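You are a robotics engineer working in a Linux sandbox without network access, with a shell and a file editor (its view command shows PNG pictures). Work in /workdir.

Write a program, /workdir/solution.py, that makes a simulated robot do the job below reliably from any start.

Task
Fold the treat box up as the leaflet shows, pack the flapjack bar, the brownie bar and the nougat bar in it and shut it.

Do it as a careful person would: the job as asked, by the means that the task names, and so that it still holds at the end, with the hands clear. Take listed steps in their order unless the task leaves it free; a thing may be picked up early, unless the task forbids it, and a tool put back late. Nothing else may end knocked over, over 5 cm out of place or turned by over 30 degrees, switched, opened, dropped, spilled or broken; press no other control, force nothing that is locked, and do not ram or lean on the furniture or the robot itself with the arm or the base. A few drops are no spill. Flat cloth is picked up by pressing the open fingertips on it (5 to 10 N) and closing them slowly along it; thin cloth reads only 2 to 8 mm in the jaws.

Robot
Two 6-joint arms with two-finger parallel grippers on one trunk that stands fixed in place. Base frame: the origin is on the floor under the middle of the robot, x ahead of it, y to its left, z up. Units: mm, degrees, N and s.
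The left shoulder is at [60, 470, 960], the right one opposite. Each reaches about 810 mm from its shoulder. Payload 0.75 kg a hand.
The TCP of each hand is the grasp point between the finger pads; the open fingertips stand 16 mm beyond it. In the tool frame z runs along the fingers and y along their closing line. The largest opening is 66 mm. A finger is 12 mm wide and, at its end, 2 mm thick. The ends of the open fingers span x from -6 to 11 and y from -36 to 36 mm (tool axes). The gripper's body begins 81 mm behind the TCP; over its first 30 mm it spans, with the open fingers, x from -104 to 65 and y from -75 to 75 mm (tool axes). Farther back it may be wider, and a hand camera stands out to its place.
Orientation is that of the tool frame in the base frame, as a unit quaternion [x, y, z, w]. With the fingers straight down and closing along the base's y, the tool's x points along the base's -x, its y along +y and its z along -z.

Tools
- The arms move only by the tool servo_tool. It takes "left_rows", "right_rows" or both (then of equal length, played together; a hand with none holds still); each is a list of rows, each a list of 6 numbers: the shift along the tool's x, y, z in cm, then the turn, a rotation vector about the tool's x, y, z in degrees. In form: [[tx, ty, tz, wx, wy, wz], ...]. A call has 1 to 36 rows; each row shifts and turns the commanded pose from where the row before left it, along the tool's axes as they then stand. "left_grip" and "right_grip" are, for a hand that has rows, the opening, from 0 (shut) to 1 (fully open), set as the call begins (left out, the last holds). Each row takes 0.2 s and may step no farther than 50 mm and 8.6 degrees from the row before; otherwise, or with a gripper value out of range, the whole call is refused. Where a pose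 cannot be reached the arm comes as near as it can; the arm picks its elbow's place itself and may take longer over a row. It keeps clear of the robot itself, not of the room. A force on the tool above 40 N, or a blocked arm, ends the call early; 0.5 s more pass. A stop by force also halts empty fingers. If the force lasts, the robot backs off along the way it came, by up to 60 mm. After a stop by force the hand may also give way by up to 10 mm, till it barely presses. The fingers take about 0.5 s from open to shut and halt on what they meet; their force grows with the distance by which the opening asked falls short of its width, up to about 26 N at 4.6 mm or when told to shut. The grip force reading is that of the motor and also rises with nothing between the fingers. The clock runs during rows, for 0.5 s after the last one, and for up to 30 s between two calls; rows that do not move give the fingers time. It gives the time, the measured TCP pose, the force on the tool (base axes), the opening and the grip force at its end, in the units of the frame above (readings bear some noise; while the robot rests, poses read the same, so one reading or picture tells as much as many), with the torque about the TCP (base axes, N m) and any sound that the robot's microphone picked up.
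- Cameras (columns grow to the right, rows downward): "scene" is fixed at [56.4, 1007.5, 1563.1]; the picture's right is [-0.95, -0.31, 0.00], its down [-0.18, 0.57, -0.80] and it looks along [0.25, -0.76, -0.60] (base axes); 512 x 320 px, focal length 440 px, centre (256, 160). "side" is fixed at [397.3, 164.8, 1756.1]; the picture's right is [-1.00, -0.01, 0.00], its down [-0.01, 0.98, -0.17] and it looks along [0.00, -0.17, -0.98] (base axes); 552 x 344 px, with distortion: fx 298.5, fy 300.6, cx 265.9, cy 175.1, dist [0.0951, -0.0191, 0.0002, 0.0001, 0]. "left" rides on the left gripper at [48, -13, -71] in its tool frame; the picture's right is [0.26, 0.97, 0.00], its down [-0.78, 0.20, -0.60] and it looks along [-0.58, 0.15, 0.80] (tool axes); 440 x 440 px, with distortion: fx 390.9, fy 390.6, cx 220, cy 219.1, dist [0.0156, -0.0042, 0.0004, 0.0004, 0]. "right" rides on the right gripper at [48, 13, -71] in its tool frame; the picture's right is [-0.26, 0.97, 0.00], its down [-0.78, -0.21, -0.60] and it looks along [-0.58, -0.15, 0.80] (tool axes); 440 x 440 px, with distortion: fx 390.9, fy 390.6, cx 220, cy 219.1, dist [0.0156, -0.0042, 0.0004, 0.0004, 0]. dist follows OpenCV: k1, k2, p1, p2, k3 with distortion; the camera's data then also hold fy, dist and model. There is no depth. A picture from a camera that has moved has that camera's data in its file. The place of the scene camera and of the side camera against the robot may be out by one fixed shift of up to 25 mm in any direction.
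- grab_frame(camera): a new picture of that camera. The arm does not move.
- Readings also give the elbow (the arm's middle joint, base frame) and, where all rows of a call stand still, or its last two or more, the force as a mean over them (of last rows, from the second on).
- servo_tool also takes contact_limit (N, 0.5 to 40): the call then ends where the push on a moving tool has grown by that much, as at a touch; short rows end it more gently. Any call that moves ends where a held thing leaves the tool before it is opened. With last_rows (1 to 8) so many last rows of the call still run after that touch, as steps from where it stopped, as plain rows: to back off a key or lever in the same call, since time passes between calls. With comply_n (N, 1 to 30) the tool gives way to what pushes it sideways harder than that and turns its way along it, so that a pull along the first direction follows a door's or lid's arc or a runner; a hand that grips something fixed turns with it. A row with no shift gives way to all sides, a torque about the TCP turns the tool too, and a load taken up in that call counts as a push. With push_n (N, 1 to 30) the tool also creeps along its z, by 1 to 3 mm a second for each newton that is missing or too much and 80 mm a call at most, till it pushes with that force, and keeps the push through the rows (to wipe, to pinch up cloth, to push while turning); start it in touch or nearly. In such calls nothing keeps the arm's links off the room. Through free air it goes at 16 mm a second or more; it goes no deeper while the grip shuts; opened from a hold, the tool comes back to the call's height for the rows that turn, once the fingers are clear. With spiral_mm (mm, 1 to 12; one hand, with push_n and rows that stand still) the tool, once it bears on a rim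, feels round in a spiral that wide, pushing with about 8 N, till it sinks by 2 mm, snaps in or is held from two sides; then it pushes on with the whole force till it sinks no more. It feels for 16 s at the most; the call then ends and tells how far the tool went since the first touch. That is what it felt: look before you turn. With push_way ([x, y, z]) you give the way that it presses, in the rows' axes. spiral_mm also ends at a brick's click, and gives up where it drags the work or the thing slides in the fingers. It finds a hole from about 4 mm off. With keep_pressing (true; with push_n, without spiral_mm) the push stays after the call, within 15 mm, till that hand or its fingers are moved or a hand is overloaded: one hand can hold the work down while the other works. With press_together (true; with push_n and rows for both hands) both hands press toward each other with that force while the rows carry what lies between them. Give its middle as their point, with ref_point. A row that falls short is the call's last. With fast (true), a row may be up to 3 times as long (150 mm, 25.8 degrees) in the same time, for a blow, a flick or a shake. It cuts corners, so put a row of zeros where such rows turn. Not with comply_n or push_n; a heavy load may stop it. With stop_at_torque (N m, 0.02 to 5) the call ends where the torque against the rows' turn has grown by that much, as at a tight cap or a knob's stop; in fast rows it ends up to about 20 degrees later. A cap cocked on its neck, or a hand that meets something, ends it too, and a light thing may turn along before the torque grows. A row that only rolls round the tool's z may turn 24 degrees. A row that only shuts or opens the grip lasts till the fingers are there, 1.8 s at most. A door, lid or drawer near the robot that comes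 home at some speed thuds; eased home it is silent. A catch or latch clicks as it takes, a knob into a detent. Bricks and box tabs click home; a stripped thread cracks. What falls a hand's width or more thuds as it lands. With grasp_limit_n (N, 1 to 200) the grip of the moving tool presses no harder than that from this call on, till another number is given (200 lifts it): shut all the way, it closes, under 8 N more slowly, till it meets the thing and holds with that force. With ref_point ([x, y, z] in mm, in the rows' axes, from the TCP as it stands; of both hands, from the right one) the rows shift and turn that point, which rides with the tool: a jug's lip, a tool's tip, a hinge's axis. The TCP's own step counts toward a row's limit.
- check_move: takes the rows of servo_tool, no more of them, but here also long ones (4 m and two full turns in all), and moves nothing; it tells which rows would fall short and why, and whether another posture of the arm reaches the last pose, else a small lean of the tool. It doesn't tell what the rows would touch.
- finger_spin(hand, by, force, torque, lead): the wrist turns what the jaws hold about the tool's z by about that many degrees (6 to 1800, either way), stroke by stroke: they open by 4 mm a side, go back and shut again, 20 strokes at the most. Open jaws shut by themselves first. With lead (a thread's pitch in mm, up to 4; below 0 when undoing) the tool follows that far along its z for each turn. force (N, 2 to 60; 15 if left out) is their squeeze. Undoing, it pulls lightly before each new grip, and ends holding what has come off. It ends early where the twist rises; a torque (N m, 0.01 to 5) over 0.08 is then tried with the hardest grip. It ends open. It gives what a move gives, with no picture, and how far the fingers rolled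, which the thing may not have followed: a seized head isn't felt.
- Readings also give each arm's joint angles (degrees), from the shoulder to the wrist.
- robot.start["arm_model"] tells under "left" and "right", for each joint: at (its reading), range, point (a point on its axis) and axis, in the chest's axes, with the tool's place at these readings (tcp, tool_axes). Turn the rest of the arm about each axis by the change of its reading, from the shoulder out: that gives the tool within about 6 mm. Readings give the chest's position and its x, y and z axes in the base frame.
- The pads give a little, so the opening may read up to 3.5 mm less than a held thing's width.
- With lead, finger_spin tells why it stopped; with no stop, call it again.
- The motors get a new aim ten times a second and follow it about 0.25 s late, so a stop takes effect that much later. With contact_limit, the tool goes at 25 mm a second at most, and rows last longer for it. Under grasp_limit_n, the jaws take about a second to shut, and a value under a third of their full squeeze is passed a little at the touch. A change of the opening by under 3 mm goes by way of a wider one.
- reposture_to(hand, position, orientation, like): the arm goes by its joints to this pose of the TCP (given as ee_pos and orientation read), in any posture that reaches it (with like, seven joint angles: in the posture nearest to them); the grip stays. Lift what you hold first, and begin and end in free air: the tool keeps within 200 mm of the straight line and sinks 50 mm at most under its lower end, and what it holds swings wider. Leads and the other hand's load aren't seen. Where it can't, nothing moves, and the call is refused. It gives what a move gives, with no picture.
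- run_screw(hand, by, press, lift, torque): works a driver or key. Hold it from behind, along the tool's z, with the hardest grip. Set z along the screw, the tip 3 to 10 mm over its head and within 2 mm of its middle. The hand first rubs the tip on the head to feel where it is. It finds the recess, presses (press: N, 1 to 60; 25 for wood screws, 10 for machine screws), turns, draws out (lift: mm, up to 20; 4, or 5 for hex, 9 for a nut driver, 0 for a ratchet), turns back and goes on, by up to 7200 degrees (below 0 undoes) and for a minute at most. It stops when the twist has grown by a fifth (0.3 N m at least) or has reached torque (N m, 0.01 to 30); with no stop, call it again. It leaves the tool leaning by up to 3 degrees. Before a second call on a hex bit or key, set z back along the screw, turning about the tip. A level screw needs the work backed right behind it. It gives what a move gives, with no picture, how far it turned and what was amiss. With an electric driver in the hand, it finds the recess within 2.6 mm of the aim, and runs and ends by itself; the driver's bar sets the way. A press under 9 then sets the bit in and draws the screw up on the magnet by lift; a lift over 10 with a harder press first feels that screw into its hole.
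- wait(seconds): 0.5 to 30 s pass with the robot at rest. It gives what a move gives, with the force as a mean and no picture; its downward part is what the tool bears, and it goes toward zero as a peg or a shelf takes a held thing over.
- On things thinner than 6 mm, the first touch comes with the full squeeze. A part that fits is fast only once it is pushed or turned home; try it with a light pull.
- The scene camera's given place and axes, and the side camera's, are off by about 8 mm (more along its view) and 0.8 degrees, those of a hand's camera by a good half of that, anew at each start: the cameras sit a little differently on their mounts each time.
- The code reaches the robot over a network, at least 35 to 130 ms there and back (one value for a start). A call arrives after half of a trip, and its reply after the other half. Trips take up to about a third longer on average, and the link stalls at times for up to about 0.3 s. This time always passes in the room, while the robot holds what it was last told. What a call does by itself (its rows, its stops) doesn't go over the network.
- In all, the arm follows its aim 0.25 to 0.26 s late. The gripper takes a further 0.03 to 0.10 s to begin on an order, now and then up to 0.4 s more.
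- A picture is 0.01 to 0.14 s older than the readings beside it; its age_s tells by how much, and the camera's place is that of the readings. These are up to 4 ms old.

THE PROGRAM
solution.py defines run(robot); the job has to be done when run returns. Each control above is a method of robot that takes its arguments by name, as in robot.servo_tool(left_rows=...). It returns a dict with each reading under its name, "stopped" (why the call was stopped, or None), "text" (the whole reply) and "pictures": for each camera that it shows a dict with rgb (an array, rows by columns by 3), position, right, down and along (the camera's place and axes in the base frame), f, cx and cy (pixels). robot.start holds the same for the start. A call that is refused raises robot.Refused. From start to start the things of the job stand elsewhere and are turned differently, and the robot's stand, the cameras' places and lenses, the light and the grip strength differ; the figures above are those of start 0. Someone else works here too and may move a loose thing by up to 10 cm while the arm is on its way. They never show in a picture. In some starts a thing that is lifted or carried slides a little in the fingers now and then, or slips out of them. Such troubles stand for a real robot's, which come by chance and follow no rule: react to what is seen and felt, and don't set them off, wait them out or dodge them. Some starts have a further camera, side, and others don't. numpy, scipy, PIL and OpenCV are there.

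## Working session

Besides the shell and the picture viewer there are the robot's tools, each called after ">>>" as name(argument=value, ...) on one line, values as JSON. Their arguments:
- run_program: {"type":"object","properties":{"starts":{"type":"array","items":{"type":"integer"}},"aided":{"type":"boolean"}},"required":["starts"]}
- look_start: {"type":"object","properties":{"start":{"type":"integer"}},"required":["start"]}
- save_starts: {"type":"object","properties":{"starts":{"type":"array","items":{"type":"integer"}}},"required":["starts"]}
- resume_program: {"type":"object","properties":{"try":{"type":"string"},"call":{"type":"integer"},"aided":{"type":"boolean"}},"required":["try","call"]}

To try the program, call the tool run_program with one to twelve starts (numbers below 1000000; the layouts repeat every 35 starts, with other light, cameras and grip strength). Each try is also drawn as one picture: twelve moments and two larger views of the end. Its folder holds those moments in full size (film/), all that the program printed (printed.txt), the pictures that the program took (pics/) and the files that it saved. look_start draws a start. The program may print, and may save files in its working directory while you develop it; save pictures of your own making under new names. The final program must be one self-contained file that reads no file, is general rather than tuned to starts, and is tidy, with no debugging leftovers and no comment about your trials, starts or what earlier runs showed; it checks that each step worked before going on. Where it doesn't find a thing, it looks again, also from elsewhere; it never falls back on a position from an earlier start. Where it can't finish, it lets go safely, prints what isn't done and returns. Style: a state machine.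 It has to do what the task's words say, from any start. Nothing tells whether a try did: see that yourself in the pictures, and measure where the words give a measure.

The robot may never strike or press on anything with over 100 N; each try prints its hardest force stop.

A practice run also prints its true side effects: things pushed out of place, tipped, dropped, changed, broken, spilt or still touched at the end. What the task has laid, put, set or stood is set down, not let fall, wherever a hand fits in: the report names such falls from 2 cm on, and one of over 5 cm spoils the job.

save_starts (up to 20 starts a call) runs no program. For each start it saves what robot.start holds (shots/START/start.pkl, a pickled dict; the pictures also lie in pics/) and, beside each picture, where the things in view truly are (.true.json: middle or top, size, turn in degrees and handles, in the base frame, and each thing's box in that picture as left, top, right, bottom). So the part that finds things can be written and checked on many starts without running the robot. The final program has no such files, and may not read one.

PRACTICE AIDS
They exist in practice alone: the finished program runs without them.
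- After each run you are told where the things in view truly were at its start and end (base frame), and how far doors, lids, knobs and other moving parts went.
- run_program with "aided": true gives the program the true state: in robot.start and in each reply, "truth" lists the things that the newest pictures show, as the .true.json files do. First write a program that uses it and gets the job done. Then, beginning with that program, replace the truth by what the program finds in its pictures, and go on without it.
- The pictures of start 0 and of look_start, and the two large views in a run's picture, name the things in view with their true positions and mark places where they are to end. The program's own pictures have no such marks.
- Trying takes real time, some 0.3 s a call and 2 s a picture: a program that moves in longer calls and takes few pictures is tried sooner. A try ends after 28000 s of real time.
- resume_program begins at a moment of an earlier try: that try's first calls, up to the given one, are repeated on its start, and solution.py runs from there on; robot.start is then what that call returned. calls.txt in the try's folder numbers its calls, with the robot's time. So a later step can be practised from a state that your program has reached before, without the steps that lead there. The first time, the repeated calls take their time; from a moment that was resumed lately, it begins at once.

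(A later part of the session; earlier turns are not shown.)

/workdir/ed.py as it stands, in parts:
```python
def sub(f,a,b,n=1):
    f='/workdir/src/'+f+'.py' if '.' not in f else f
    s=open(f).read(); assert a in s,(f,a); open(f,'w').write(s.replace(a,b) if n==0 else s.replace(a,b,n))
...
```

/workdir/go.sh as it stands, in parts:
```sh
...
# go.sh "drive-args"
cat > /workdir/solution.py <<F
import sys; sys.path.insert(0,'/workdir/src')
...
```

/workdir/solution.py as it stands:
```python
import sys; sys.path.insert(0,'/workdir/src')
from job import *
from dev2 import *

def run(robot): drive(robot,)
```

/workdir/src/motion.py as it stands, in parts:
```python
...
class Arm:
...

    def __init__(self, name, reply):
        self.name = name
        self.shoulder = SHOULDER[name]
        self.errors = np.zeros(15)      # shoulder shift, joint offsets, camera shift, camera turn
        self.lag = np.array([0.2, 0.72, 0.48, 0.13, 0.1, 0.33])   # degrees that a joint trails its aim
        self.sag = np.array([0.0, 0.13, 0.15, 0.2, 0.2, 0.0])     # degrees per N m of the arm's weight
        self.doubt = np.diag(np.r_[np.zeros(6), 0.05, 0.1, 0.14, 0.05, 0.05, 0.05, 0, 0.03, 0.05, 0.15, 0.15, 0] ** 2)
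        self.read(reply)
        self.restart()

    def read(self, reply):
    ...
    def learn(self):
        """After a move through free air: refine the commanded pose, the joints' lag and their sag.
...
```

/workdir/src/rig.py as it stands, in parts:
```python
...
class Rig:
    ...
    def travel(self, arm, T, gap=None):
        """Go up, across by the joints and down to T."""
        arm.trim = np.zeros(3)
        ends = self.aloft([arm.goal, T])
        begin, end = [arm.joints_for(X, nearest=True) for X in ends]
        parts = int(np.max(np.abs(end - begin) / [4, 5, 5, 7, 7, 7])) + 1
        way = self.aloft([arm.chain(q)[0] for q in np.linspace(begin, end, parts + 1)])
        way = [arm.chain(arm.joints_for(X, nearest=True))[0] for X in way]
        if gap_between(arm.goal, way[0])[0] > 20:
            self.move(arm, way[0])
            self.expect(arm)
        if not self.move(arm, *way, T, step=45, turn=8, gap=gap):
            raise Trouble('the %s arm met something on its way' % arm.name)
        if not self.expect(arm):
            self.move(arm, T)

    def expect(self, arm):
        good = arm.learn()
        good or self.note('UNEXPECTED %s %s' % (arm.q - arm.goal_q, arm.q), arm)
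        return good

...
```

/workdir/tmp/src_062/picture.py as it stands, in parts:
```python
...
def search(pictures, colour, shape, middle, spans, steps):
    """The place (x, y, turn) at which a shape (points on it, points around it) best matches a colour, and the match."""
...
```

```bash
cd /workdir && cat > build.py <<'E'
import re,ast,sys,builtins
MODS='kin motion boxmodel rig picture edges eyes fold ears front lid bars worktop job'.split()
DOC=open('src/doc.txt').read()
parts=[]
for m in MODS:
    t=open('src/%s.py'%m).read()
    t=re.sub(r'^from \w+ import \*\n+','',t)
    parts.append(t.strip('\n')+'\n')
src=DOC+'\n'+'\n\n'.join(parts)
src=re.sub(r"    def expect\(self, arm\):\n(        .*\n)+\n",'',src).replace('self.expect(arm)','arm.learn()')
lines=src.split('\n'); drop=set()
for n in ast.walk(ast.parse(src)):
    if isinstance(n,ast.Expr) and isinstance(n.value,ast.Call) and getattr(n.value.func,'attr','')=='note' or \
       isinstance(n,ast.Assign) and getattr(n.targets[0],'attr','')=='report':
        drop|=set(range(n.lineno-1,n.end_lineno))
src='\n'.join(l for i,l in enumerate(lines) if i not in drop)
src=re.sub(r'(\n# -{20,}.*\n(?:#.*\n)*)\n+(def|class) ',r'\1\n\2 ',src)
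tree=ast.parse(src)
assert not re.search(r'note\(|report|truth|open\(',src),re.search(r'.*(note\(|report|truth|open\().*',src)
defs=[n.name for n in ast.walk(tree) if isinstance(n,(ast.FunctionDef,ast.ClassDef))]+[t.id for n in tree.body if isinstance(n,ast.Assign) for t in n.targets if isinstance(t,ast.Name)]+[a.asname or a.name for n in tree.body if isinstance(n,(ast.Import,ast.ImportFrom)) for a in n.names]
defs+=[n.attr for n in ast.walk(tree) if isinstance(n,ast.Attribute) and isinstance(n.ctx,ast.Store)]
used={n.id for n in ast.walk(tree) if isinstance(n,ast.Name) and isinstance(n.ctx,ast.Load)}|{n.attr for n in ast.walk(tree) if isinstance(n,ast.Attribute) and isinstance(n.ctx,ast.Load)}|{n.value for n in ast.walk(tree) if isinstance(n,ast.Constant) and isinstance(n.value,str)}
print('unused:',sorted(set(defs)-used-{'__init__'}))
for f in ast.walk(tree):
    if isinstance(f,ast.FunctionDef):
        st={n.id for n in ast.walk(f) if isinstance(n,ast.Name) and isinstance(n.ctx,ast.Store)}|{a.arg for a in f.args.args}
        ld={n.id for n in ast.walk(f) if isinstance(n,ast.Name) and isinstance(n.ctx,ast.Load)}
        if st-ld-{'_','self'}: print('unused in',f.name,st-ld-{'_','self'})
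top=[n.name for n in tree.body if isinstance(n,(ast.FunctionDef,ast.ClassDef))]+[t.id for n in tree.body if isinstance(n,ast.Assign) for t in n.targets if isinstance(t,ast.Name)]
print('twice:',{n for n in top if top.count(n)>1})
out=sys.argv[1] if len(sys.argv)>1 else 'solution.py'
open(out,'w').write(src); print(out,len(src.split('\n')),'lines, longest',max(map(len,src.split('\n'))))
E
cat > src/doc.txt <<'E'
"""Fold the treat box, pack the three bars in it and shut it.

The job is a state machine (class Job, at the end). It first learns, from views of the flat blank, how
the soft arms and the cameras truly stand. After each piece of work it fits a model of the hinged blank
to new pictures, and goes on only when they show that the work is done.

Units are mm, degrees, N and s. Poses are 4 x 4 matrices, in the base frame unless said otherwise.
"""
E
python3 build.py tmp/built.py && python3 -c "
import sys; sys.path.insert(0,'tmp'); import built"; cat runs/065_start9/printed.txt | head; ls runs/065_start9 | head -20; cat ed.py c.sh
```

```text
unused: ['anchor_now', 'lean_now', 'squeeze']
twice: set()
tmp/built.py 1951 lines, longest 144
calls.txt
film
film.png
job0.pkl
job115.pkl
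job134.pkl
job163.pkl
job182.pkl
job201.pkl
job229.pkl
job246.pkl
job263.pkl
job279.pkl
job296.pkl
job313.pkl
job333.pkl
job351.pkl
job400.pkl
job404.pkl
job421.pkl
def sub(f,a,b,n=1):
    f='/workdir/src/'+f+'.py' if '.' not in f else f
    s=open(f).read(); assert a in s,(f,a); open(f,'w').write(s.replace(a,b) if n==0 else s.replace(a,b,n))
def cut(f,a,b,new):
    "replace from a up to (not including) b; b None: to the end"
    f='/workdir/src/'+f+'.py' if '.' not in f else f
    s=open(f).read(); i=s.index(a); j=len(s) if b is None else s.index(b,i+1); open(f,'w').write(s[:i]+new+s[j:])
#!/bin/bash
# c.sh RUN FROM TO PATTERN [LINES]
awk -v a=$2 -v b=$3 '{n=($1=="##"||$1=="!!")?$2:$1; if(n+0>=a&&n+0<=b)print}' runs/$1/out.txt | sed -E 's/  */ /g; s/; the commanded pose.*//; s/ \(the readings are.*//; s/the force on the tool passed its limit at//; s/\[ /[/g;'"$X" | grep -E "${4:-.}" | cut -c1-150 | head -${5:-60}
```

>>> run_program(starts=[1,3,7,20,22,23,24,25,26,28,29,31], aided=true)

```text
start 1: the program ran to its end; ended at 1986 s after 902 calls; force stops 0; side effects: none; picture: runs/066_start1/film.png
truly, at the start (base frame, mm): treat box middle [438.0, 97.0, 742.0], turned -9.0 degrees; flapjack bar middle [343.0, -253.0, 750.0], turned 97.0 degrees; treat box inside top [438.0, 98.0, 743.0], turned -9.0 degrees; brownie bar middle [490.0, -240.0, 750.0], turned -64.0 degrees; nougat bar middle [610.0, -207.0, 749.0], turned 119.0 degrees; treat box left side middle [319.0, 115.0, 742.0], turned to -0.0 degrees (shut 90.0, open 0.0); treat box left front ear middle [302.0, 4.0, 742.0], turned to 0.1 degrees (shut 90.0, open 0.0); treat box front wall middle [421.0, -13.0, 742.0], turned to 0.1 degrees (shut 90.0, open 0.0); treat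 box wall top middle [417.0, -40.0, 742.0], turned to -0.0 degrees (shut 90.0, open 0.0); treat box left back ear middle [336.0, 224.0, 742.0], turned to 0.0 degrees (shut 90.0, open 0.0); treat box inner wall middle [413.0, -66.0, 742.0], turned to -0.0 degrees (shut 90.0, open 0.0); treat box back wall middle [455.0, 206.0, 742.0], turned to 0.5 degrees (shut 90.0, open 0.0); treat box right side middle [557.0, 78.0, 742.0], turned to 0.0 degrees (shut 90.0, open 0.0); treat box right front ear middle [540.0, -33.0, 742.0], turned to 0.2 degrees (shut 90.0, open 0.0); treat box left lid wing middle [362.0, 331.0, 744.0], turned to -0.0 degrees (shut 90.0, open 0.0); treat box right back ear middle [574.0, 187.0, 742.0], turned to 0.0 degrees (shut 90.0, open 0.0)
truly, at the end (base frame, mm): treat box middle [402.0, 26.0, 741.0], turned 0.0 degrees; flapjack bar middle [345.0, 34.0, 753.0], turned 90.0 degrees; treat box inside top [402.0, 28.0, 743.0], turned 0.0 degrees; brownie bar middle [404.0, 31.0, 753.0], turned -89.0 degrees; nougat bar middle [464.0, 29.0, 752.0], turned -90.0 degrees; thumb screw middle [465.0, 465.0, 763.0], turned 90.0 degrees; thumb screw middle [525.0, 465.0, 763.0], turned 90.0 degrees; parts pad middle [465.0, 540.0, 750.0], turned -90.0 degrees; camera cover middle [493.0, 570.0, 755.0], turned -90.0 degrees; face plate middle [390.0, 570.0, 761.0], turned -90.0 degrees; treat box right back ear middle [472.0, 110.0, 766.0], turned to 89.4 degrees (shut 90.0, open 0.0); treat box back wall middle [402.0, 113.0, 766.0], turned to 87.7 degrees (shut 90.0, open 0.0); treat box wall top middle [403.0, -58.0, 790.0], turned to 89.3 degrees (shut 90.0, open 0.0); treat box left back ear middle [333.0, 109.0, 766.0], turned to 89.8 degrees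 (shut 90.0, open 0.0); treat box right front ear middle [470.0, -57.0, 766.0], turned to 89.6 degrees (shut 90.0, open 0.0); treat box front wall middle [403.0, -61.0, 766.0], turned to 89.4 degrees (shut 90.0, open 0.0)
truly, parts that move: treat box left side turns from 90 (shut) to 0 (open) degrees: -0 at the start, -0 to 139.2 on the way, 89.6 at the end; treat box left front ear turns from 90 (shut) to 0 (open) degrees: 0.1 at the start, -9.8 to 144.9 on the way, 89.6 at the end; treat box front wall turns from 90 (shut) to 0 (open) degrees: 0.1 at the start, -0.1 to 91.4 on the way, 89.4 at the end; treat box wall top turns from 90 (shut) to 0 (open) degrees: -0 at the start, -0 to 92 on the way, 89.3 at the end; treat box left back ear turns from 90 (shut) to 0 (open) degrees: 0 at the start, -9.8 to 154.4 on the way, 89.8 at the end; treat box inner wall turns from 90 (shut) to 0 (open) degrees: -0 at the start, -0.1 to 111.4 on the way, 89.9 at the end; treat box back wall turns from 90 (shut) to 0 (open) degrees: 0.5 at the start, -0.7 to 90.6 on the way, 87.7 at the end; treat box right side turns from 90 (shut) to 0 (open) degrees: 0 at the start, 0 to 145.5 on the way, 89.6 at the end
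In close_front: the right arm cannot reach [394. -11. 772.].

start 3: the program ran to its end; ended at 1707 s after 881 calls; force stops 2, the hardest at 41 N; side effects: none; picture: runs/066_start3/film.png
truly, at the start (base frame, mm): treat box middle [417.0, 235.0, 742.0], turned 18.0 degrees; flapjack bar middle [399.0, -23.0, 750.0], turned -167.0 degrees; treat box inside top [417.0, 236.0, 743.0], turned 18.0 degrees; brownie bar middle [568.0, -5.0, 750.0], turned -160.0 degrees; nougat bar middle [588.0, -110.0, 749.0], turned -131.0 degrees; treat box left front ear middle [338.0, 90.0, 742.0], turned to 0.2 degrees (shut 90.0, open 0.0); treat box left side middle [303.0, 197.0, 742.0], turned to 0.0 degrees (shut 90.0, open 0.0); treat box inner wall middle [469.0, 78.0, 742.0], turned to 0.1 degrees (shut 90.0, open 0.0); treat box left back ear middle [268.0, 302.0, 742.0], turned to 0.0 degrees (shut 90.0, open 0.0); treat box wall top middle [460.0, 104.0, 742.0], turned to 0.1 degrees (shut 90.0, open 0.0); treat box back wall middle [383.0, 340.0, 742.0], turned to 0.5 degrees (shut 90.0, open 0.0); treat box front wall middle [452.0, 130.0, 742.0], turned to 0.1 degrees (shut 90.0, open 0.0); treat box left lid wing middle [244.0, 409.0, 744.0], turned to -0.0 degrees (shut 90.0, open 0.0); treat box lid middle [350.0, 440.0, 744.0], turned to 0.9 degrees (shut 90.0, open 0.0); treat box right side middle [532.0, 273.0, 742.0], turned to -0.0 degrees (shut 90.0, open 0.0); treat box right back ear middle [497.0, 377.0, 742.0], turned to -0.0 degrees (shut 90.0, open 0.0)
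truly, at the end (base frame, mm): treat box middle [398.0, 21.0, 741.0], turned 0.0 degrees; flapjack bar middle [341.0, 29.0, 753.0], turned 90.0 degrees; treat box inside top [398.0, 23.0, 743.0], turned 0.0 degrees; brownie bar middle [401.0, 28.0, 753.0], turned 90.0 degrees; nougat bar middle [457.0, 28.0, 752.0], turned -91.0 degrees; thumb screw middle [465.0, 615.0, 763.0], turned 90.0 degrees; thumb screw middle [525.0, 615.0, 763.0], turned 90.0 degrees; treat box right back ear middle [468.0, 105.0, 766.0], turned to 89.4 degrees (shut 90.0, open 0.0); treat box back wall middle [398.0, 109.0, 766.0], turned to 87.5 degrees (shut 90.0, open 0.0); box leaflet middle [761.0, 170.0, 873.0], turned -87.0 degrees; treat box wall top middle [399.0, -62.0, 789.0], turned to 93.3 degrees (shut 90.0, open 0.0); treat box left back ear middle [329.0, 105.0, 765.0], turned to 89.4 degrees (shut 90.0, open 0.0); treat box front wall middle [399.0, -65.0, 766.0], turned to 89.4 degrees (shut 90.0, open 0.0); treat box inner wall middle [399.0, -58.0, 766.0], turned to 85.9 degrees (shut 90.0, open 0.0)
truly, parts that move: treat box left front ear turns from 90 (shut) to 0 (open) degrees: 0.2 at the start, -52 to 143 on the way, 89.6 at the end; treat box left side turns from 90 (shut) to 0 (open) degrees: 0 at the start, 0 to 152.5 on the way, 89.9 at the end; treat box inner wall turns from 90 (shut) to 0 (open) degrees: 0.1 at the start, -0.1 to 109.9 on the way, 85.9 at the end; treat box left back ear turns from 90 (shut) to 0 (open) degrees: 0 at the start, -52 to 154 on the way, 89.4 at the end; treat box wall top turns from 90 (shut) to 0 (open) degrees: 0.1 at the start, -0.1 to 97.6 on the way, 93.3 at the end; treat box back wall turns from 90 (shut) to 0 (open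) degrees: 0.5 at the start, -0.4 to 90.5 on the way, 87.5 at the end; treat box front wall turns from 90 (shut) to 0 (open) degrees: 0.1 at the start, -0.1 to 90.7 on the way, 89.4 at the end; treat box left lid wing turns from 90 (shut) to 0 (open) degrees: -0 at the start, -0 to 162.5 on the way, 93.5 at the end

start 7: the program ran to its end; ended at 1792 s after 906 calls; force stops 0; side effects: none; picture: runs/066_start7/film.png
truly, at the start (base frame, mm): treat box middle [359.0, 174.0, 741.0], turned 35.0 degrees; flapjack bar middle [288.0, -132.0, 750.0], turned 78.0 degrees; treat box inside top [358.0, 176.0, 743.0], turned 35.0 degrees; brownie bar middle [386.0, -157.0, 750.0], turned 115.0 degrees; nougat bar middle [529.0, -166.0, 749.0], turned -159.0 degrees; treat box left side middle [260.0, 105.0, 741.0], turned to 0.0 degrees (shut 90.0, open 0.0); treat box front wall middle [422.0, 83.0, 741.0], turned to -0.0 degrees (shut 90.0, open 0.0); treat box back wall middle [295.0, 265.0, 741.0], turned to -0.0 degrees (shut 90.0, open 0.0); treat box left front ear middle [324.0, 13.0, 741.0], turned to -0.0 degrees (shut 90.0, open 0.0); treat box left back ear middle [197.0, 195.0, 741.0], turned to 0.0 degrees (shut 90.0, open 0.0); treat box wall top middle [438.0, 61.0, 741.0], turned to -0.0 degrees (shut 90.0, open 0.0); treat box right side middle [458.0, 243.0, 741.0], turned to 0.0 degrees (shut 90.0, open 0.0); treat box inner wall middle [453.0, 39.0, 741.0], turned to -0.0 degrees (shut 90.0, open 0.0); treat box right front ear middle [522.0, 151.0, 741.0], turned to -0.0 degrees (shut 90.0, open 0.0); treat box right back ear middle [394.0, 334.0, 741.0], turned to 0.0 degrees (shut 90.0, open 0.0); treat box lid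 middle [235.0, 351.0, 741.0], turned to -0.0 degrees (shut 90.0, open 0.0)
truly, at the end (base frame, mm): treat box middle [395.0, 28.0, 741.0], turned -1.0 degrees; flapjack bar middle [337.0, 35.0, 753.0], turned 90.0 degrees; treat box inside top [395.0, 30.0, 743.0], turned -1.0 degrees; brownie bar middle [398.0, 19.0, 753.0], turned 89.0 degrees; nougat bar middle [453.0, 25.0, 752.0], turned -91.0 degrees; thumb screw middle [475.0, 565.0, 763.0], turned 90.0 degrees; thumb screw middle [415.0, 565.0, 763.0], turned 90.0 degrees; box leaflet middle [709.0, 186.0, 873.0], turned -94.0 degrees; treat box right back ear middle [466.0, 111.0, 766.0], turned to 89.4 degrees (shut 90.0, open 0.0); treat box back wall middle [396.0, 116.0, 766.0], turned to 87.7 degrees (shut 90.0, open 0.0); parts pad middle [415.0, 640.0, 750.0], turned -90.0 degrees; camera cover middle [443.0, 670.0, 755.0], turned -90.0 degrees; treat box wall top middle [394.0, -55.0, 790.0], turned to 89.8 degrees (shut 90.0, open 0.0); treat box left back ear middle [326.0, 112.0, 766.0], turned to 89.5 degrees (shut 90.0, open 0.0); treat box right front ear middle [462.0, -56.0, 766.0], turned to 89.6 degrees (shut 90.0, open 0.0); treat box front wall middle [394.0, -59.0, 766.0], turned to 89.4 degrees (shut 90.0, open 0.0)
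truly, parts that move: treat box left side turns from 90 (shut) to 0 (open) degrees: 0 at the start, 0 to 139.3 on the way, 89.6 at the end; treat box front wall turns from 90 (shut) to 0 (open) degrees: -0 at the start, -0.1 to 90.9 on the way, 89.4 at the end; treat box back wall turns from 90 (shut) to 0 (open) degrees: -0 at the start, -0.2 to 90.5 on the way, 87.7 at the end; treat box left front ear turns from 90 (shut) to 0 (open) degrees: -0 at the start, -10.6 to 147 on the way, 89.6 at the end; treat box left back ear turns from 90 (shut) to 0 (open) degrees: 0 at the start, -10.6 to 153.6 on the way, 89.5 at the end; treat box wall top turns from 90 (shut) to 0 (open) degrees: -0 at the start, -0 to 97.1 on the way, 89.8 at the end; treat box right side turns from 90 (shut) to 0 (open) degrees: 0 at the start, 0 to 147.9 on the way, 89.6 at the end; treat box inner wall turns from 90 (shut) to 0 (open) degrees: -0 at the start, -0.5 to 110.5 on the way, 89.4 at the end

start 20: the program ran to its end; ended at 1565 s after 767 calls; force stops 0; side effects: none; picture: runs/066_start20/film.png
truly, at the start (base frame, mm): treat box middle [371.0, 105.0, 741.0], turned -5.0 degrees; flapjack bar middle [471.0, -169.0, 750.0], turned -19.0 degrees; treat box inside top [371.0, 107.0, 743.0], turned -5.0 degrees; brownie bar middle [642.0, -222.0, 750.0], turned 79.0 degrees; nougat bar middle [538.0, -255.0, 749.0], turned -1.0 degrees; treat box left side middle [250.0, 116.0, 741.0], turned to 0.0 degrees (shut 90.0, open 0.0); treat box inner wall middle [356.0, -59.0, 741.0], turned to 0.0 degrees (shut 90.0, open 0.0); treat box back wall middle [381.0, 216.0, 741.0], turned to -0.0 degrees (shut 90.0, open 0.0); treat box wall top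 middle [358.0, -32.0, 741.0], turned to -0.0 degrees (shut 90.0, open 0.0); treat box left back ear middle [261.0, 226.0, 741.0], turned to 0.0 degrees (shut 90.0, open 0.0); treat box front wall middle [361.0, -5.0, 741.0], turned to -0.0 degrees (shut 90.0, open 0.0); treat box left front ear middle [240.0, 4.0, 741.0], turned to -0.0 degrees (shut 90.0, open 0.0); treat box right side middle [491.0, 94.0, 741.0], turned to 0.0 degrees (shut 90.0, open 0.0); treat box right back ear middle [501.0, 204.0, 741.0], turned to 0.0 degrees (shut 90.0, open 0.0); treat box lid middle [390.0, 321.0, 741.0], turned to 0.0 degrees (shut 90.0, open 0.0); treat box right front ear middle [480.0, -18.0, 741.0], turned to -0.0 degrees (shut 90.0, open 0.0)
truly, at the end (base frame, mm): treat box middle [397.0, 18.0, 741.0], turned 1.0 degrees; flapjack bar middle [340.0, 23.0, 753.0], turned -89.0 degrees; treat box inside top [397.0, 19.0, 743.0], turned 1.0 degrees; brownie bar middle [400.0, 23.0, 753.0], turned 91.0 degrees; nougat bar middle [458.0, 0.0, 752.0], turned 91.0 degrees; thumb screw middle [465.0, 515.0, 763.0], turned 90.0 degrees; thumb screw middle [525.0, 515.0, 763.0], turned 90.0 degrees; parts pad middle [465.0, 590.0, 750.0], turned -90.0 degrees; camera cover middle [493.0, 620.0, 755.0], turned -90.0 degrees; face plate middle [390.0, 620.0, 761.0], turned -90.0 degrees; treat box right back ear middle [465.0, 102.0, 766.0], turned to 89.4 degrees (shut 90.0, open 0.0); treat box back wall middle [396.0, 105.0, 766.0], turned to 87.7 degrees (shut 90.0, open 0.0); treat box wall top middle [397.0, -66.0, 790.0], turned to 89.3 degrees (shut 90.0, open 0.0); treat box right front ear middle [465.0, -65.0, 766.0], turned to 89.6 degrees (shut 90.0, open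 0.0); treat box left back ear middle [326.0, 100.0, 766.0], turned to 89.4 degrees (shut 90.0, open 0.0); treat box front wall middle [397.0, -69.0, 766.0], turned to 89.4 degrees (shut 90.0, open 0.0)
truly, parts that move: treat box left side turns from 90 (shut) to 0 (open) degrees: 0 at the start, 0 to 146.6 on the way, 89.6 at the end; treat box inner wall turns from 90 (shut) to 0 (open) degrees: 0 at the start, -0.4 to 109.1 on the way, 89.8 at the end; treat box back wall turns from 90 (shut) to 0 (open) degrees: -0 at the start, -0.5 to 90.5 on the way, 87.7 at the end; treat box wall top turns from 90 (shut) to 0 (open) degrees: -0 at the start, -0 to 94.2 on the way, 89.3 at the end; treat box left back ear turns from 90 (shut) to 0 (open) degrees: 0 at the start, -27.9 to 152.1 on the way, 89.4 at the end; treat box front wall turns from 90 (shut) to 0 (open) degrees: -0 at the start, -0 to 90.5 on the way, 89.4 at the end; treat box left front ear turns from 90 (shut) to 0 (open) degrees: -0 at the start, -27.9 to 143.1 on the way, 89.6 at the end; treat box right side turns from 90 (shut) to 0 (open) degrees: 0 at the start, 0 to 146 on the way, 89.6 at the end

start 22: the program ran to its end; ended at 1615 s after 780 calls; force stops 1, the hardest at 40 N; side effects: none; picture: runs/066_start22/film.png
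truly, at the start (base frame, mm): treat box middle [399.0, 7.0, 741.0], turned 28.0 degrees; flapjack bar middle [331.0, -263.0, 750.0], turned -86.0 degrees; treat box inside top [399.0, 8.0, 743.0], turned 28.0 degrees; brownie bar middle [425.0, -260.0, 750.0], turned 133.0 degrees; nougat bar middle [626.0, -301.0, 749.0], turned -122.0 degrees; treat box back wall middle [347.0, 105.0, 741.0], turned to -0.0 degrees (shut 90.0, open 0.0); treat box left side middle [293.0, -50.0, 741.0], turned to 0.0 degrees (shut 90.0, open 0.0); treat box left back ear middle [241.0, 48.0, 741.0], turned to 0.0 degrees (shut 90.0, open 0.0); treat box front wall middle [452.0, -91.0, 741.0], turned to -0.0 degrees (shut 90.0, open 0.0); treat box right side middle [506.0, 64.0, 741.0], turned to 0.0 degrees (shut 90.0, open 0.0); treat box right back ear middle [454.0, 161.0, 741.0], turned to 0.0 degrees (shut 90.0, open 0.0); treat box left front ear middle [346.0, -149.0, 741.0], turned to -0.0 degrees (shut 90.0, open 0.0); treat box wall top middle [464.0, -115.0, 741.0], turned to -0.0 degrees (shut 90.0, open 0.0); treat box lid middle [298.0, 198.0, 741.0], turned to -0.0 degrees (shut 90.0, open 0.0); treat box left lid wing middle [199.0, 149.0, 741.0], turned to 0.0 degrees (shut 90.0, open 0.0); treat box inner wall middle [477.0, -139.0, 741.0], turned to -0.0 degrees (shut 90.0, open 0.0)
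truly, at the end (base frame, mm): treat box middle [393.0, 29.0, 742.0], turned 2.0 degrees; flapjack bar middle [331.0, -263.0, 750.0], turned -86.0 degrees; treat box inside top [393.0, 30.0, 743.0], turned 2.0 degrees; brownie bar middle [425.0, -260.0, 750.0], turned 133.0 degrees; nougat bar middle [626.0, -301.0, 749.0], turned -122.0 degrees; thumb screw middle [465.0, 465.0, 763.0], turned 90.0 degrees; thumb screw middle [525.0, 465.0, 763.0], turned 90.0 degrees; treat box right lid wing middle [475.0, 251.0, 760.0], turned to 95.1 degrees (shut 90.0, open 0.0); treat box lid flap middle [382.0, 346.0, 742.0], turned to 0.7 degrees (shut 90.0, open 0.0); parts pad middle [465.0, 540.0, 750.0], turned -90.0 degrees; treat box lid middle [385.0, 245.0, 741.0], turned to 0.0 degrees (shut 90.0, open 0.0); camera cover middle [493.0, 570.0, 755.0], turned -90.0 degrees; face plate middle [390.0, 570.0, 761.0], turned -90.0 degrees; treat box right back ear middle [460.0, 115.0, 766.0], turned to 89.2 degrees (shut 90.0, open 0.0); treat box left lid wing middle [275.0, 244.0, 742.0], turned to 0.5 degrees (shut 90.0, open 0.0); treat box back wall middle [389.0, 139.0, 742.0], turned to -0.0 degrees (shut 90.0, open 0.0)
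truly, parts that move: treat box back wall turns from 90 (shut) to 0 (open) degrees: -0 at the start, -0.2 to 0.8 on the way, -0 at the end; treat box left side turns from 90 (shut) to 0 (open) degrees: 0 at the start, 0 to 142.3 on the way, 89.2 at the end; treat box left back ear turns from 90 (shut) to 0 (open) degrees: 0 at the start, -17.3 to 146.9 on the way, 85.1 at the end; treat box front wall turns from 90 (shut) to 0 (open) degrees: -0 at the start, -0.1 to 90.9 on the way, 89.4 at the end; treat box right side turns from 90 (shut) to 0 (open) degrees: 0 at the start, 0 to 145 on the way, 89.2 at the end; treat box right back ear turns from 90 (shut) to 0 (open) degrees: 0 at the start, -24.3 to 153.9 on the way, 89.2 at the end; treat box left front ear turns from 90 (shut) to 0 (open) degrees: -0 at the start, -17.3 to 144.5 on the way, 89.6 at the end; treat box wall top turns from 90 (shut) to 0 (open) degrees: -0 at the start, -0 to 98 on the way, 89.6 at the end
Giving up on left lid wing. Not done: fold lid edges, fold back, pack bars, shut box.

start 23: the program ran to its end; ended at 1770 s after 878 calls; force stops 0; side effects: none; picture: runs/066_start23/film.png
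truly, at the start (base frame, mm): treat box middle [376.0, -62.0, 742.0], turned 12.0 degrees; flapjack bar middle [305.0, -243.0, 753.0], turned 55.0 degrees; treat box inside top [376.0, -60.0, 743.0], turned 12.0 degrees; brownie bar middle [461.0, -236.0, 753.0], turned 105.0 degrees; nougat bar middle [628.0, -263.0, 749.0], turned -112.0 degrees; treat box left back ear middle [236.0, 22.0, 741.0], turned to 0.0 degrees (shut 90.0, open 0.0); treat box back wall middle [354.0, 47.0, 741.0], turned to 0.0 degrees (shut 90.0, open 0.0); treat box left side middle [258.0, -86.0, 742.0], turned to 0.0 degrees (shut 90.0, open 0.0); treat box left lid wing middle [223.0, 131.0, 741.0], turned to 0.0 degrees (shut 90.0, open 0.0); treat box lid middle [332.0, 150.0, 741.0], turned to 0.0 degrees (shut 90.0, open 0.0); treat box right back ear middle [472.0, 71.0, 741.0], turned to 0.0 degrees (shut 90.0, open 0.0); treat box left front ear middle [281.0, -196.0, 741.0], turned to -0.0 degrees (shut 90.0, open 0.0); treat box front wall middle [399.0, -170.0, 742.0], turned to -0.0 degrees (shut 90.0, open 0.0); treat box inner wall middle [410.0, -223.0, 741.0], turned to 0.0 degrees (shut 90.0, open 0.0); treat box right side middle [494.0, -37.0, 742.0], turned to -0.0 degrees (shut 90.0, open 0.0); treat box wall top middle [404.0, -197.0, 742.0], turned to -0.0 degrees (shut 90.0, open 0.0)
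truly, at the end (base frame, mm): treat box middle [398.0, 19.0, 741.0], turned 0.0 degrees; flapjack bar middle [340.0, 27.0, 753.0], turned -91.0 degrees; treat box inside top [398.0, 20.0, 743.0], turned 0.0 degrees; brownie bar middle [403.0, 26.0, 753.0], turned -90.0 degrees; nougat bar middle [460.0, 23.0, 752.0], turned -90.0 degrees; thumb screw middle [475.0, 465.0, 763.0], turned 90.0 degrees; thumb screw middle [415.0, 465.0, 763.0], turned 90.0 degrees; parts pad middle [415.0, 540.0, 750.0], turned -90.0 degrees; camera cover middle [443.0, 570.0, 755.0], turned -90.0 degrees; face plate middle [340.0, 570.0, 761.0], turned -90.0 degrees; treat box right back ear middle [468.0, 102.0, 766.0], turned to 89.4 degrees (shut 90.0, open 0.0); treat box back wall middle [399.0, 106.0, 766.0], turned to 87.9 degrees (shut 90.0, open 0.0); treat box wall top middle [398.0, -65.0, 790.0], turned to 89.9 degrees (shut 90.0, open 0.0); treat box left back ear middle [329.0, 102.0, 766.0], turned to 89.4 degrees (shut 90.0, open 0.0); treat box right front ear middle [466.0, -65.0, 766.0], turned to 89.6 degrees (shut 90.0, open 0.0); treat box front wall middle [398.0, -68.0, 766.0], turned to 89.4 degrees (shut 90.0, open 0.0)
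truly, parts that move: treat box left back ear turns from 90 (shut) to 0 (open) degrees: 0 at the start, -27.9 to 149.1 on the way, 89.4 at the end; treat box back wall turns from 90 (shut) to 0 (open) degrees: 0 at the start, -0.4 to 90.5 on the way, 87.9 at the end; treat box left side turns from 90 (shut) to 0 (open) degrees: 0 at the start, 0 to 146.1 on the way, 89.6 at the end; treat box left lid wing turns from 90 (shut) to 0 (open) degrees: 0 at the start, 0 to 165 on the way, 96.4 at the end; treat box lid turns from 90 (shut) to 0 (open) degrees: 0 at the start, -0.5 to 94.4 on the way, 94.4 at the end; treat box right back ear turns from 90 (shut) to 0 (open) degrees: 0 at the start, -27.9 to 144.5 on the way, 89.4 at the end; treat box left front ear turns from 90 (shut) to 0 (open) degrees: -0 at the start, -27.8 to 146.6 on the way, 89.6 at the end; treat box front wall turns from 90 (shut) to 0 (open) degrees: -0 at the start, -0 to 90.8 on the way, 89.4 at the end

start 24: the program ran to its end; ended at 1746 s after 850 calls; force stops 0; side effects: none; picture: runs/066_start24/film.png
truly, at the start (base frame, mm): treat box middle [486.0, 163.0, 742.0], turned 19.0 degrees; flapjack bar middle [314.0, -106.0, 750.0], turned -75.0 degrees; treat box inside top [485.0, 165.0, 743.0], turned 19.0 degrees; brownie bar middle [474.0, -156.0, 750.0], turned 86.0 degrees; nougat bar middle [606.0, -185.0, 749.0], turned 175.0 degrees; treat box left side middle [371.0, 124.0, 742.0], turned to -0.0 degrees (shut 90.0, open 0.0); treat box left back ear middle [336.0, 229.0, 742.0], turned to -0.0 degrees (shut 90.0, open 0.0); treat box left front ear middle [408.0, 18.0, 742.0], turned to 0.0 degrees (shut 90.0, open 0.0); treat box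 back wall middle [450.0, 268.0, 742.0], turned to -0.1 degrees (shut 90.0, open 0.0); treat box front wall middle [521.0, 59.0, 742.0], turned to 0.0 degrees (shut 90.0, open 0.0); treat box wall top middle [530.0, 33.0, 742.0], turned to 0.0 degrees (shut 90.0, open 0.0); treat box left lid wing middle [310.0, 335.0, 741.0], turned to 0.0 degrees (shut 90.0, open 0.0); treat box inner wall middle [539.0, 7.0, 742.0], turned to 0.0 degrees (shut 90.0, open 0.0); treat box lid middle [415.0, 368.0, 741.0], turned to 0.1 degrees (shut 90.0, open 0.0); treat box right side middle [600.0, 203.0, 742.0], turned to -0.0 degrees (shut 90.0, open 0.0); treat box right back ear middle [564.0, 307.0, 742.0], turned to -0.0 degrees (shut 90.0, open 0.0)
truly, at the end (base frame, mm): treat box middle [393.0, 29.0, 741.0], turned 0.0 degrees; flapjack bar middle [335.0, 36.0, 753.0], turned -89.0 degrees; treat box inside top [393.0, 31.0, 743.0], turned 0.0 degrees; brownie bar middle [399.0, 32.0, 753.0], turned -90.0 degrees; nougat bar middle [455.0, 25.0, 752.0], turned -89.0 degrees; thumb screw middle [465.0, 565.0, 763.0], turned 90.0 degrees; thumb screw middle [525.0, 565.0, 763.0], turned 90.0 degrees; treat box right back ear middle [462.0, 113.0, 766.0], turned to 89.5 degrees (shut 90.0, open 0.0); treat box back wall middle [392.0, 117.0, 766.0], turned to 87.6 degrees (shut 90.0, open 0.0); parts pad middle [465.0, 640.0, 750.0], turned -90.0 degrees; camera cover middle [493.0, 670.0, 755.0], turned -90.0 degrees; treat box wall top middle [393.0, -54.0, 790.0], turned to 89.7 degrees (shut 90.0, open 0.0); treat box right front ear middle [460.0, -54.0, 766.0], turned to 89.6 degrees (shut 90.0, open 0.0); treat box left back ear middle [323.0, 113.0, 766.0],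 turned to 89.9 degrees (shut 90.0, open 0.0); treat box front wall middle [393.0, -57.0, 766.0], turned to 89.4 degrees (shut 90.0, open 0.0); treat box inner wall middle [393.0, -50.0, 766.0], turned to 89.5 degrees (shut 90.0, open 0.0)
truly, parts that move: treat box left side turns from 90 (shut) to 0 (open) degrees: -0 at the start, -0 to 141.5 on the way, 89.6 at the end; treat box left back ear turns from 90 (shut) to 0 (open) degrees: -0 at the start, -14.9 to 164.9 on the way, 89.9 at the end; treat box left front ear turns from 90 (shut) to 0 (open) degrees: 0 at the start, -14.8 to 139 on the way, 89.6 at the end; treat box back wall turns from 90 (shut) to 0 (open) degrees: -0.1 at the start, -0.3 to 90.7 on the way, 87.6 at the end; treat box front wall turns from 90 (shut) to 0 (open) degrees: 0 at the start, 0 to 91.3 on the way, 89.4 at the end; treat box wall top turns from 90 (shut) to 0 (open) degrees: 0 at the start, -0.2 to 97 on the way, 89.7 at the end; treat box left lid wing turns from 90 (shut) to 0 (open) degrees: 0 at the start, 0 to 162.5 on the way, 94 at the end; treat box inner wall turns from 90 (shut) to 0 (open) degrees: 0 at the start, -0.2 to 108.9 on the way, 89.5 at the end

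start 25: the program ran to its end; ended at 1718 s after 793 calls; force stops 0; side effects: none; picture: runs/066_start25/film.png
truly, at the start (base frame, mm): treat box middle [484.0, 155.0, 741.0], turned 11.0 degrees; flapjack bar middle [347.0, -150.0, 750.0], turned 48.0 degrees; treat box inside top [484.0, 156.0, 743.0], turned 11.0 degrees; brownie bar middle [467.0, -119.0, 750.0], turned -66.0 degrees; nougat bar middle [607.0, -158.0, 749.0], turned 53.0 degrees; treat box left side middle [365.0, 132.0, 741.0], turned to 0.0 degrees (shut 90.0, open 0.0); treat box left back ear middle [345.0, 241.0, 741.0], turned to 0.0 degrees (shut 90.0, open 0.0); treat box left front ear middle [386.0, 22.0, 741.0], turned to -0.0 degrees (shut 90.0, open 0.0); treat box back wall middle [463.0, 264.0, 741.0], turned to -0.0 degrees (shut 90.0, open 0.0); treat box inner wall middle [515.0, -7.0, 741.0], turned to 0.0 degrees (shut 90.0, open 0.0); treat box front wall middle [504.0, 46.0, 741.0], turned to -0.0 degrees (shut 90.0, open 0.0); treat box wall top middle [510.0, 19.0, 741.0], turned to -0.0 degrees (shut 90.0, open 0.0); treat box left lid wing middle [334.0, 350.0, 741.0], turned to 0.0 degrees (shut 90.0, open 0.0); treat box lid middle [444.0, 367.0, 741.0], turned to 0.0 degrees (shut 90.0, open 0.0); treat box right side middle [602.0, 177.0, 741.0], turned to 0.0 degrees (shut 90.0, open 0.0); treat box right back ear middle [582.0, 285.0, 741.0], turned to 0.0 degrees (shut 90.0, open 0.0)
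truly, at the end (base frame, mm): treat box middle [403.0, 17.0, 741.0], turned 1.0 degrees; flapjack bar middle [344.0, 20.0, 753.0], turned -89.0 degrees; treat box inside top [403.0, 19.0, 743.0], turned 1.0 degrees; brownie bar middle [405.0, 24.0, 753.0], turned 91.0 degrees; nougat bar middle [463.0, 24.0, 752.0], turned 91.0 degrees; thumb screw middle [465.0, 565.0, 763.0], turned 90.0 degrees; thumb screw middle [525.0, 565.0, 763.0], turned 90.0 degrees; treat box right back ear middle [470.0, 102.0, 766.0], turned to 89.4 degrees (shut 90.0, open 0.0); parts pad middle [465.0, 640.0, 750.0], turned -90.0 degrees; box leaflet middle [756.0, 173.0, 873.0], turned -93.0 degrees; treat box back wall middle [400.0, 105.0, 766.0], turned to 87.8 degrees (shut 90.0, open 0.0); camera cover middle [493.0, 670.0, 755.0], turned -90.0 degrees; treat box wall top middle [405.0, -66.0, 789.0], turned to 92.3 degrees (shut 90.0, open 0.0); face plate middle [390.0, 670.0, 761.0], turned -90.0 degrees; treat box right front ear middle [472.0, -65.0, 766.0], turned to 89.6 degrees (shut 90.0, open 0.0); treat box front wall middle [405.0, -70.0, 766.0], turned to 89.4 degrees (shut 90.0, open 0.0)
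truly, parts that move: treat box left side turns from 90 (shut) to 0 (open) degrees: 0 at the start, 0 to 144.6 on the way, 89.6 at the end; treat box left back ear turns from 90 (shut) to 0 (open) degrees: 0 at the start, -17.7 to 150.9 on the way, 89.4 at the end; treat box left front ear turns from 90 (shut) to 0 (open) degrees: -0 at the start, -17.6 to 146.1 on the way, 89.6 at the end; treat box back wall turns from 90 (shut) to 0 (open) degrees: -0 at the start, -0.4 to 90.5 on the way, 87.8 at the end; treat box inner wall turns from 90 (shut) to 0 (open) degrees: 0 at the start, 0 to 109.9 on the way, 86.8 at the end; treat box front wall turns from 90 (shut) to 0 (open) degrees: -0 at the start, -0 to 91 on the way, 89.4 at the end; treat box wall top turns from 90 (shut) to 0 (open) degrees: -0 at the start, -0.1 to 97.7 on the way, 92.3 at the end; treat box left lid wing turns from 90 (shut) to 0 (open) degrees: 0 at the start, 0 to 162.2 on the way, 94.4 at the end

start 26: the program ran to its end; ended at 2021 s after 950 calls; force stops 1, the hardest at 40 N; side effects: none; picture: runs/066_start26/film.png
truly, at the start (base frame, mm): treat box middle [389.0, 29.0, 741.0], turned 23.0 degrees; flapjack bar middle [499.0, -266.0, 750.0], turned 180.0 degrees; treat box inside top [389.0, 31.0, 743.0], turned 23.0 degrees; brownie bar middle [655.0, -262.0, 750.0], turned -20.0 degrees; nougat bar middle [520.0, -172.0, 749.0], turned -168.0 degrees; treat box left back ear middle [235.0, 84.0, 741.0], turned to 0.0 degrees (shut 90.0, open 0.0); treat box left side middle [278.0, -18.0, 741.0], turned to 0.0 degrees (shut 90.0, open 0.0); treat box left front ear middle [322.0, -121.0, 741.0], turned to -0.0 degrees (shut 90.0, open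 0.0); treat box back wall middle [346.0, 131.0, 741.0], turned to -0.0 degrees (shut 90.0, open 0.0); treat box inner wall middle [453.0, -123.0, 741.0], turned to -0.0 degrees (shut 90.0, open 0.0); treat box wall top middle [443.0, -98.0, 741.0], turned to -0.0 degrees (shut 90.0, open 0.0); treat box front wall middle [432.0, -73.0, 741.0], turned to -0.0 degrees (shut 90.0, open 0.0); treat box left lid wing middle [202.0, 188.0, 741.0], turned to 0.0 degrees (shut 90.0, open 0.0); treat box lid middle [305.0, 229.0, 741.0], turned to -0.0 degrees (shut 90.0, open 0.0); treat box right back ear middle [457.0, 178.0, 741.0], turned to 0.0 degrees (shut 90.0, open 0.0); treat box right side middle [500.0, 76.0, 741.0], turned to 0.0 degrees (shut 90.0, open 0.0)
truly, at the end (base frame, mm): treat box middle [397.0, 31.0, 741.0], turned 1.0 degrees; flapjack bar middle [338.0, 38.0, 753.0], turned -89.0 degrees; treat box inside top [397.0, 32.0, 743.0], turned 1.0 degrees; brownie bar middle [399.0, 39.0, 753.0], turned 91.0 degrees; nougat bar middle [457.0, 38.0, 752.0], turned -89.0 degrees; thumb screw middle [465.0, 515.0, 763.0], turned 90.0 degrees; thumb screw middle [525.0, 515.0, 763.0], turned 90.0 degrees; parts pad middle [465.0, 590.0, 750.0], turned -90.0 degrees; camera cover middle [493.0, 620.0, 755.0], turned -90.0 degrees; treat box right back ear middle [465.0, 116.0, 766.0], turned to 89.4 degrees (shut 90.0, open 0.0); face plate middle [390.0, 620.0, 761.0], turned -90.0 degrees; treat box back wall middle [395.0, 118.0, 766.0], turned to 87.7 degrees (shut 90.0, open 0.0); light switch rocker middle [886.0, -436.0, 1193.0], turned to 7.0 degrees (shut -7.0, open 7.0); second light switch rocker middle [886.0, -463.0, 1193.0], turned to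 7.0 degrees (shut -7.0, open 7.0); treat box left back ear middle [325.0, 113.0, 766.0], turned to 89.4 degrees (shut 90.0, open 0.0); treat box wall top middle [399.0, -53.0, 790.0], turned to 90.3 degrees (shut 90.0, open 0.0)
truly, parts that move: treat box left back ear turns from 90 (shut) to 0 (open) degrees: 0 at the start, -16.3 to 148.8 on the way, 89.4 at the end; treat box left side turns from 90 (shut) to 0 (open) degrees: 0 at the start, 0 to 142 on the way, 89.6 at the end; treat box left front ear turns from 90 (shut) to 0 (open) degrees: -0 at the start, -16.3 to 146.9 on the way, 89.6 at the end; treat box back wall turns from 90 (shut) to 0 (open) degrees: -0 at the start, -0.5 to 90.5 on the way, 87.7 at the end; treat box inner wall turns from 90 (shut) to 0 (open) degrees: -0 at the start, -0.4 to 109.8 on the way, 88.9 at the end; treat box wall top turns from 90 (shut) to 0 (open) degrees: -0 at the start, -0 to 93.4 on the way, 90.3 at the end; treat box front wall turns from 90 (shut) to 0 (open) degrees: -0 at the start, -0 to 90.6 on the way, 89.4 at the end; treat box left lid wing turns from 90 (shut) to 0 (open) degrees: 0 at the start, -0.5 to 161.7 on the way, 94.1 at the end

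start 28: the program ran to its end; ended at 1875 s after 909 calls; force stops 0; side effects: none; picture: runs/066_start28/film.png
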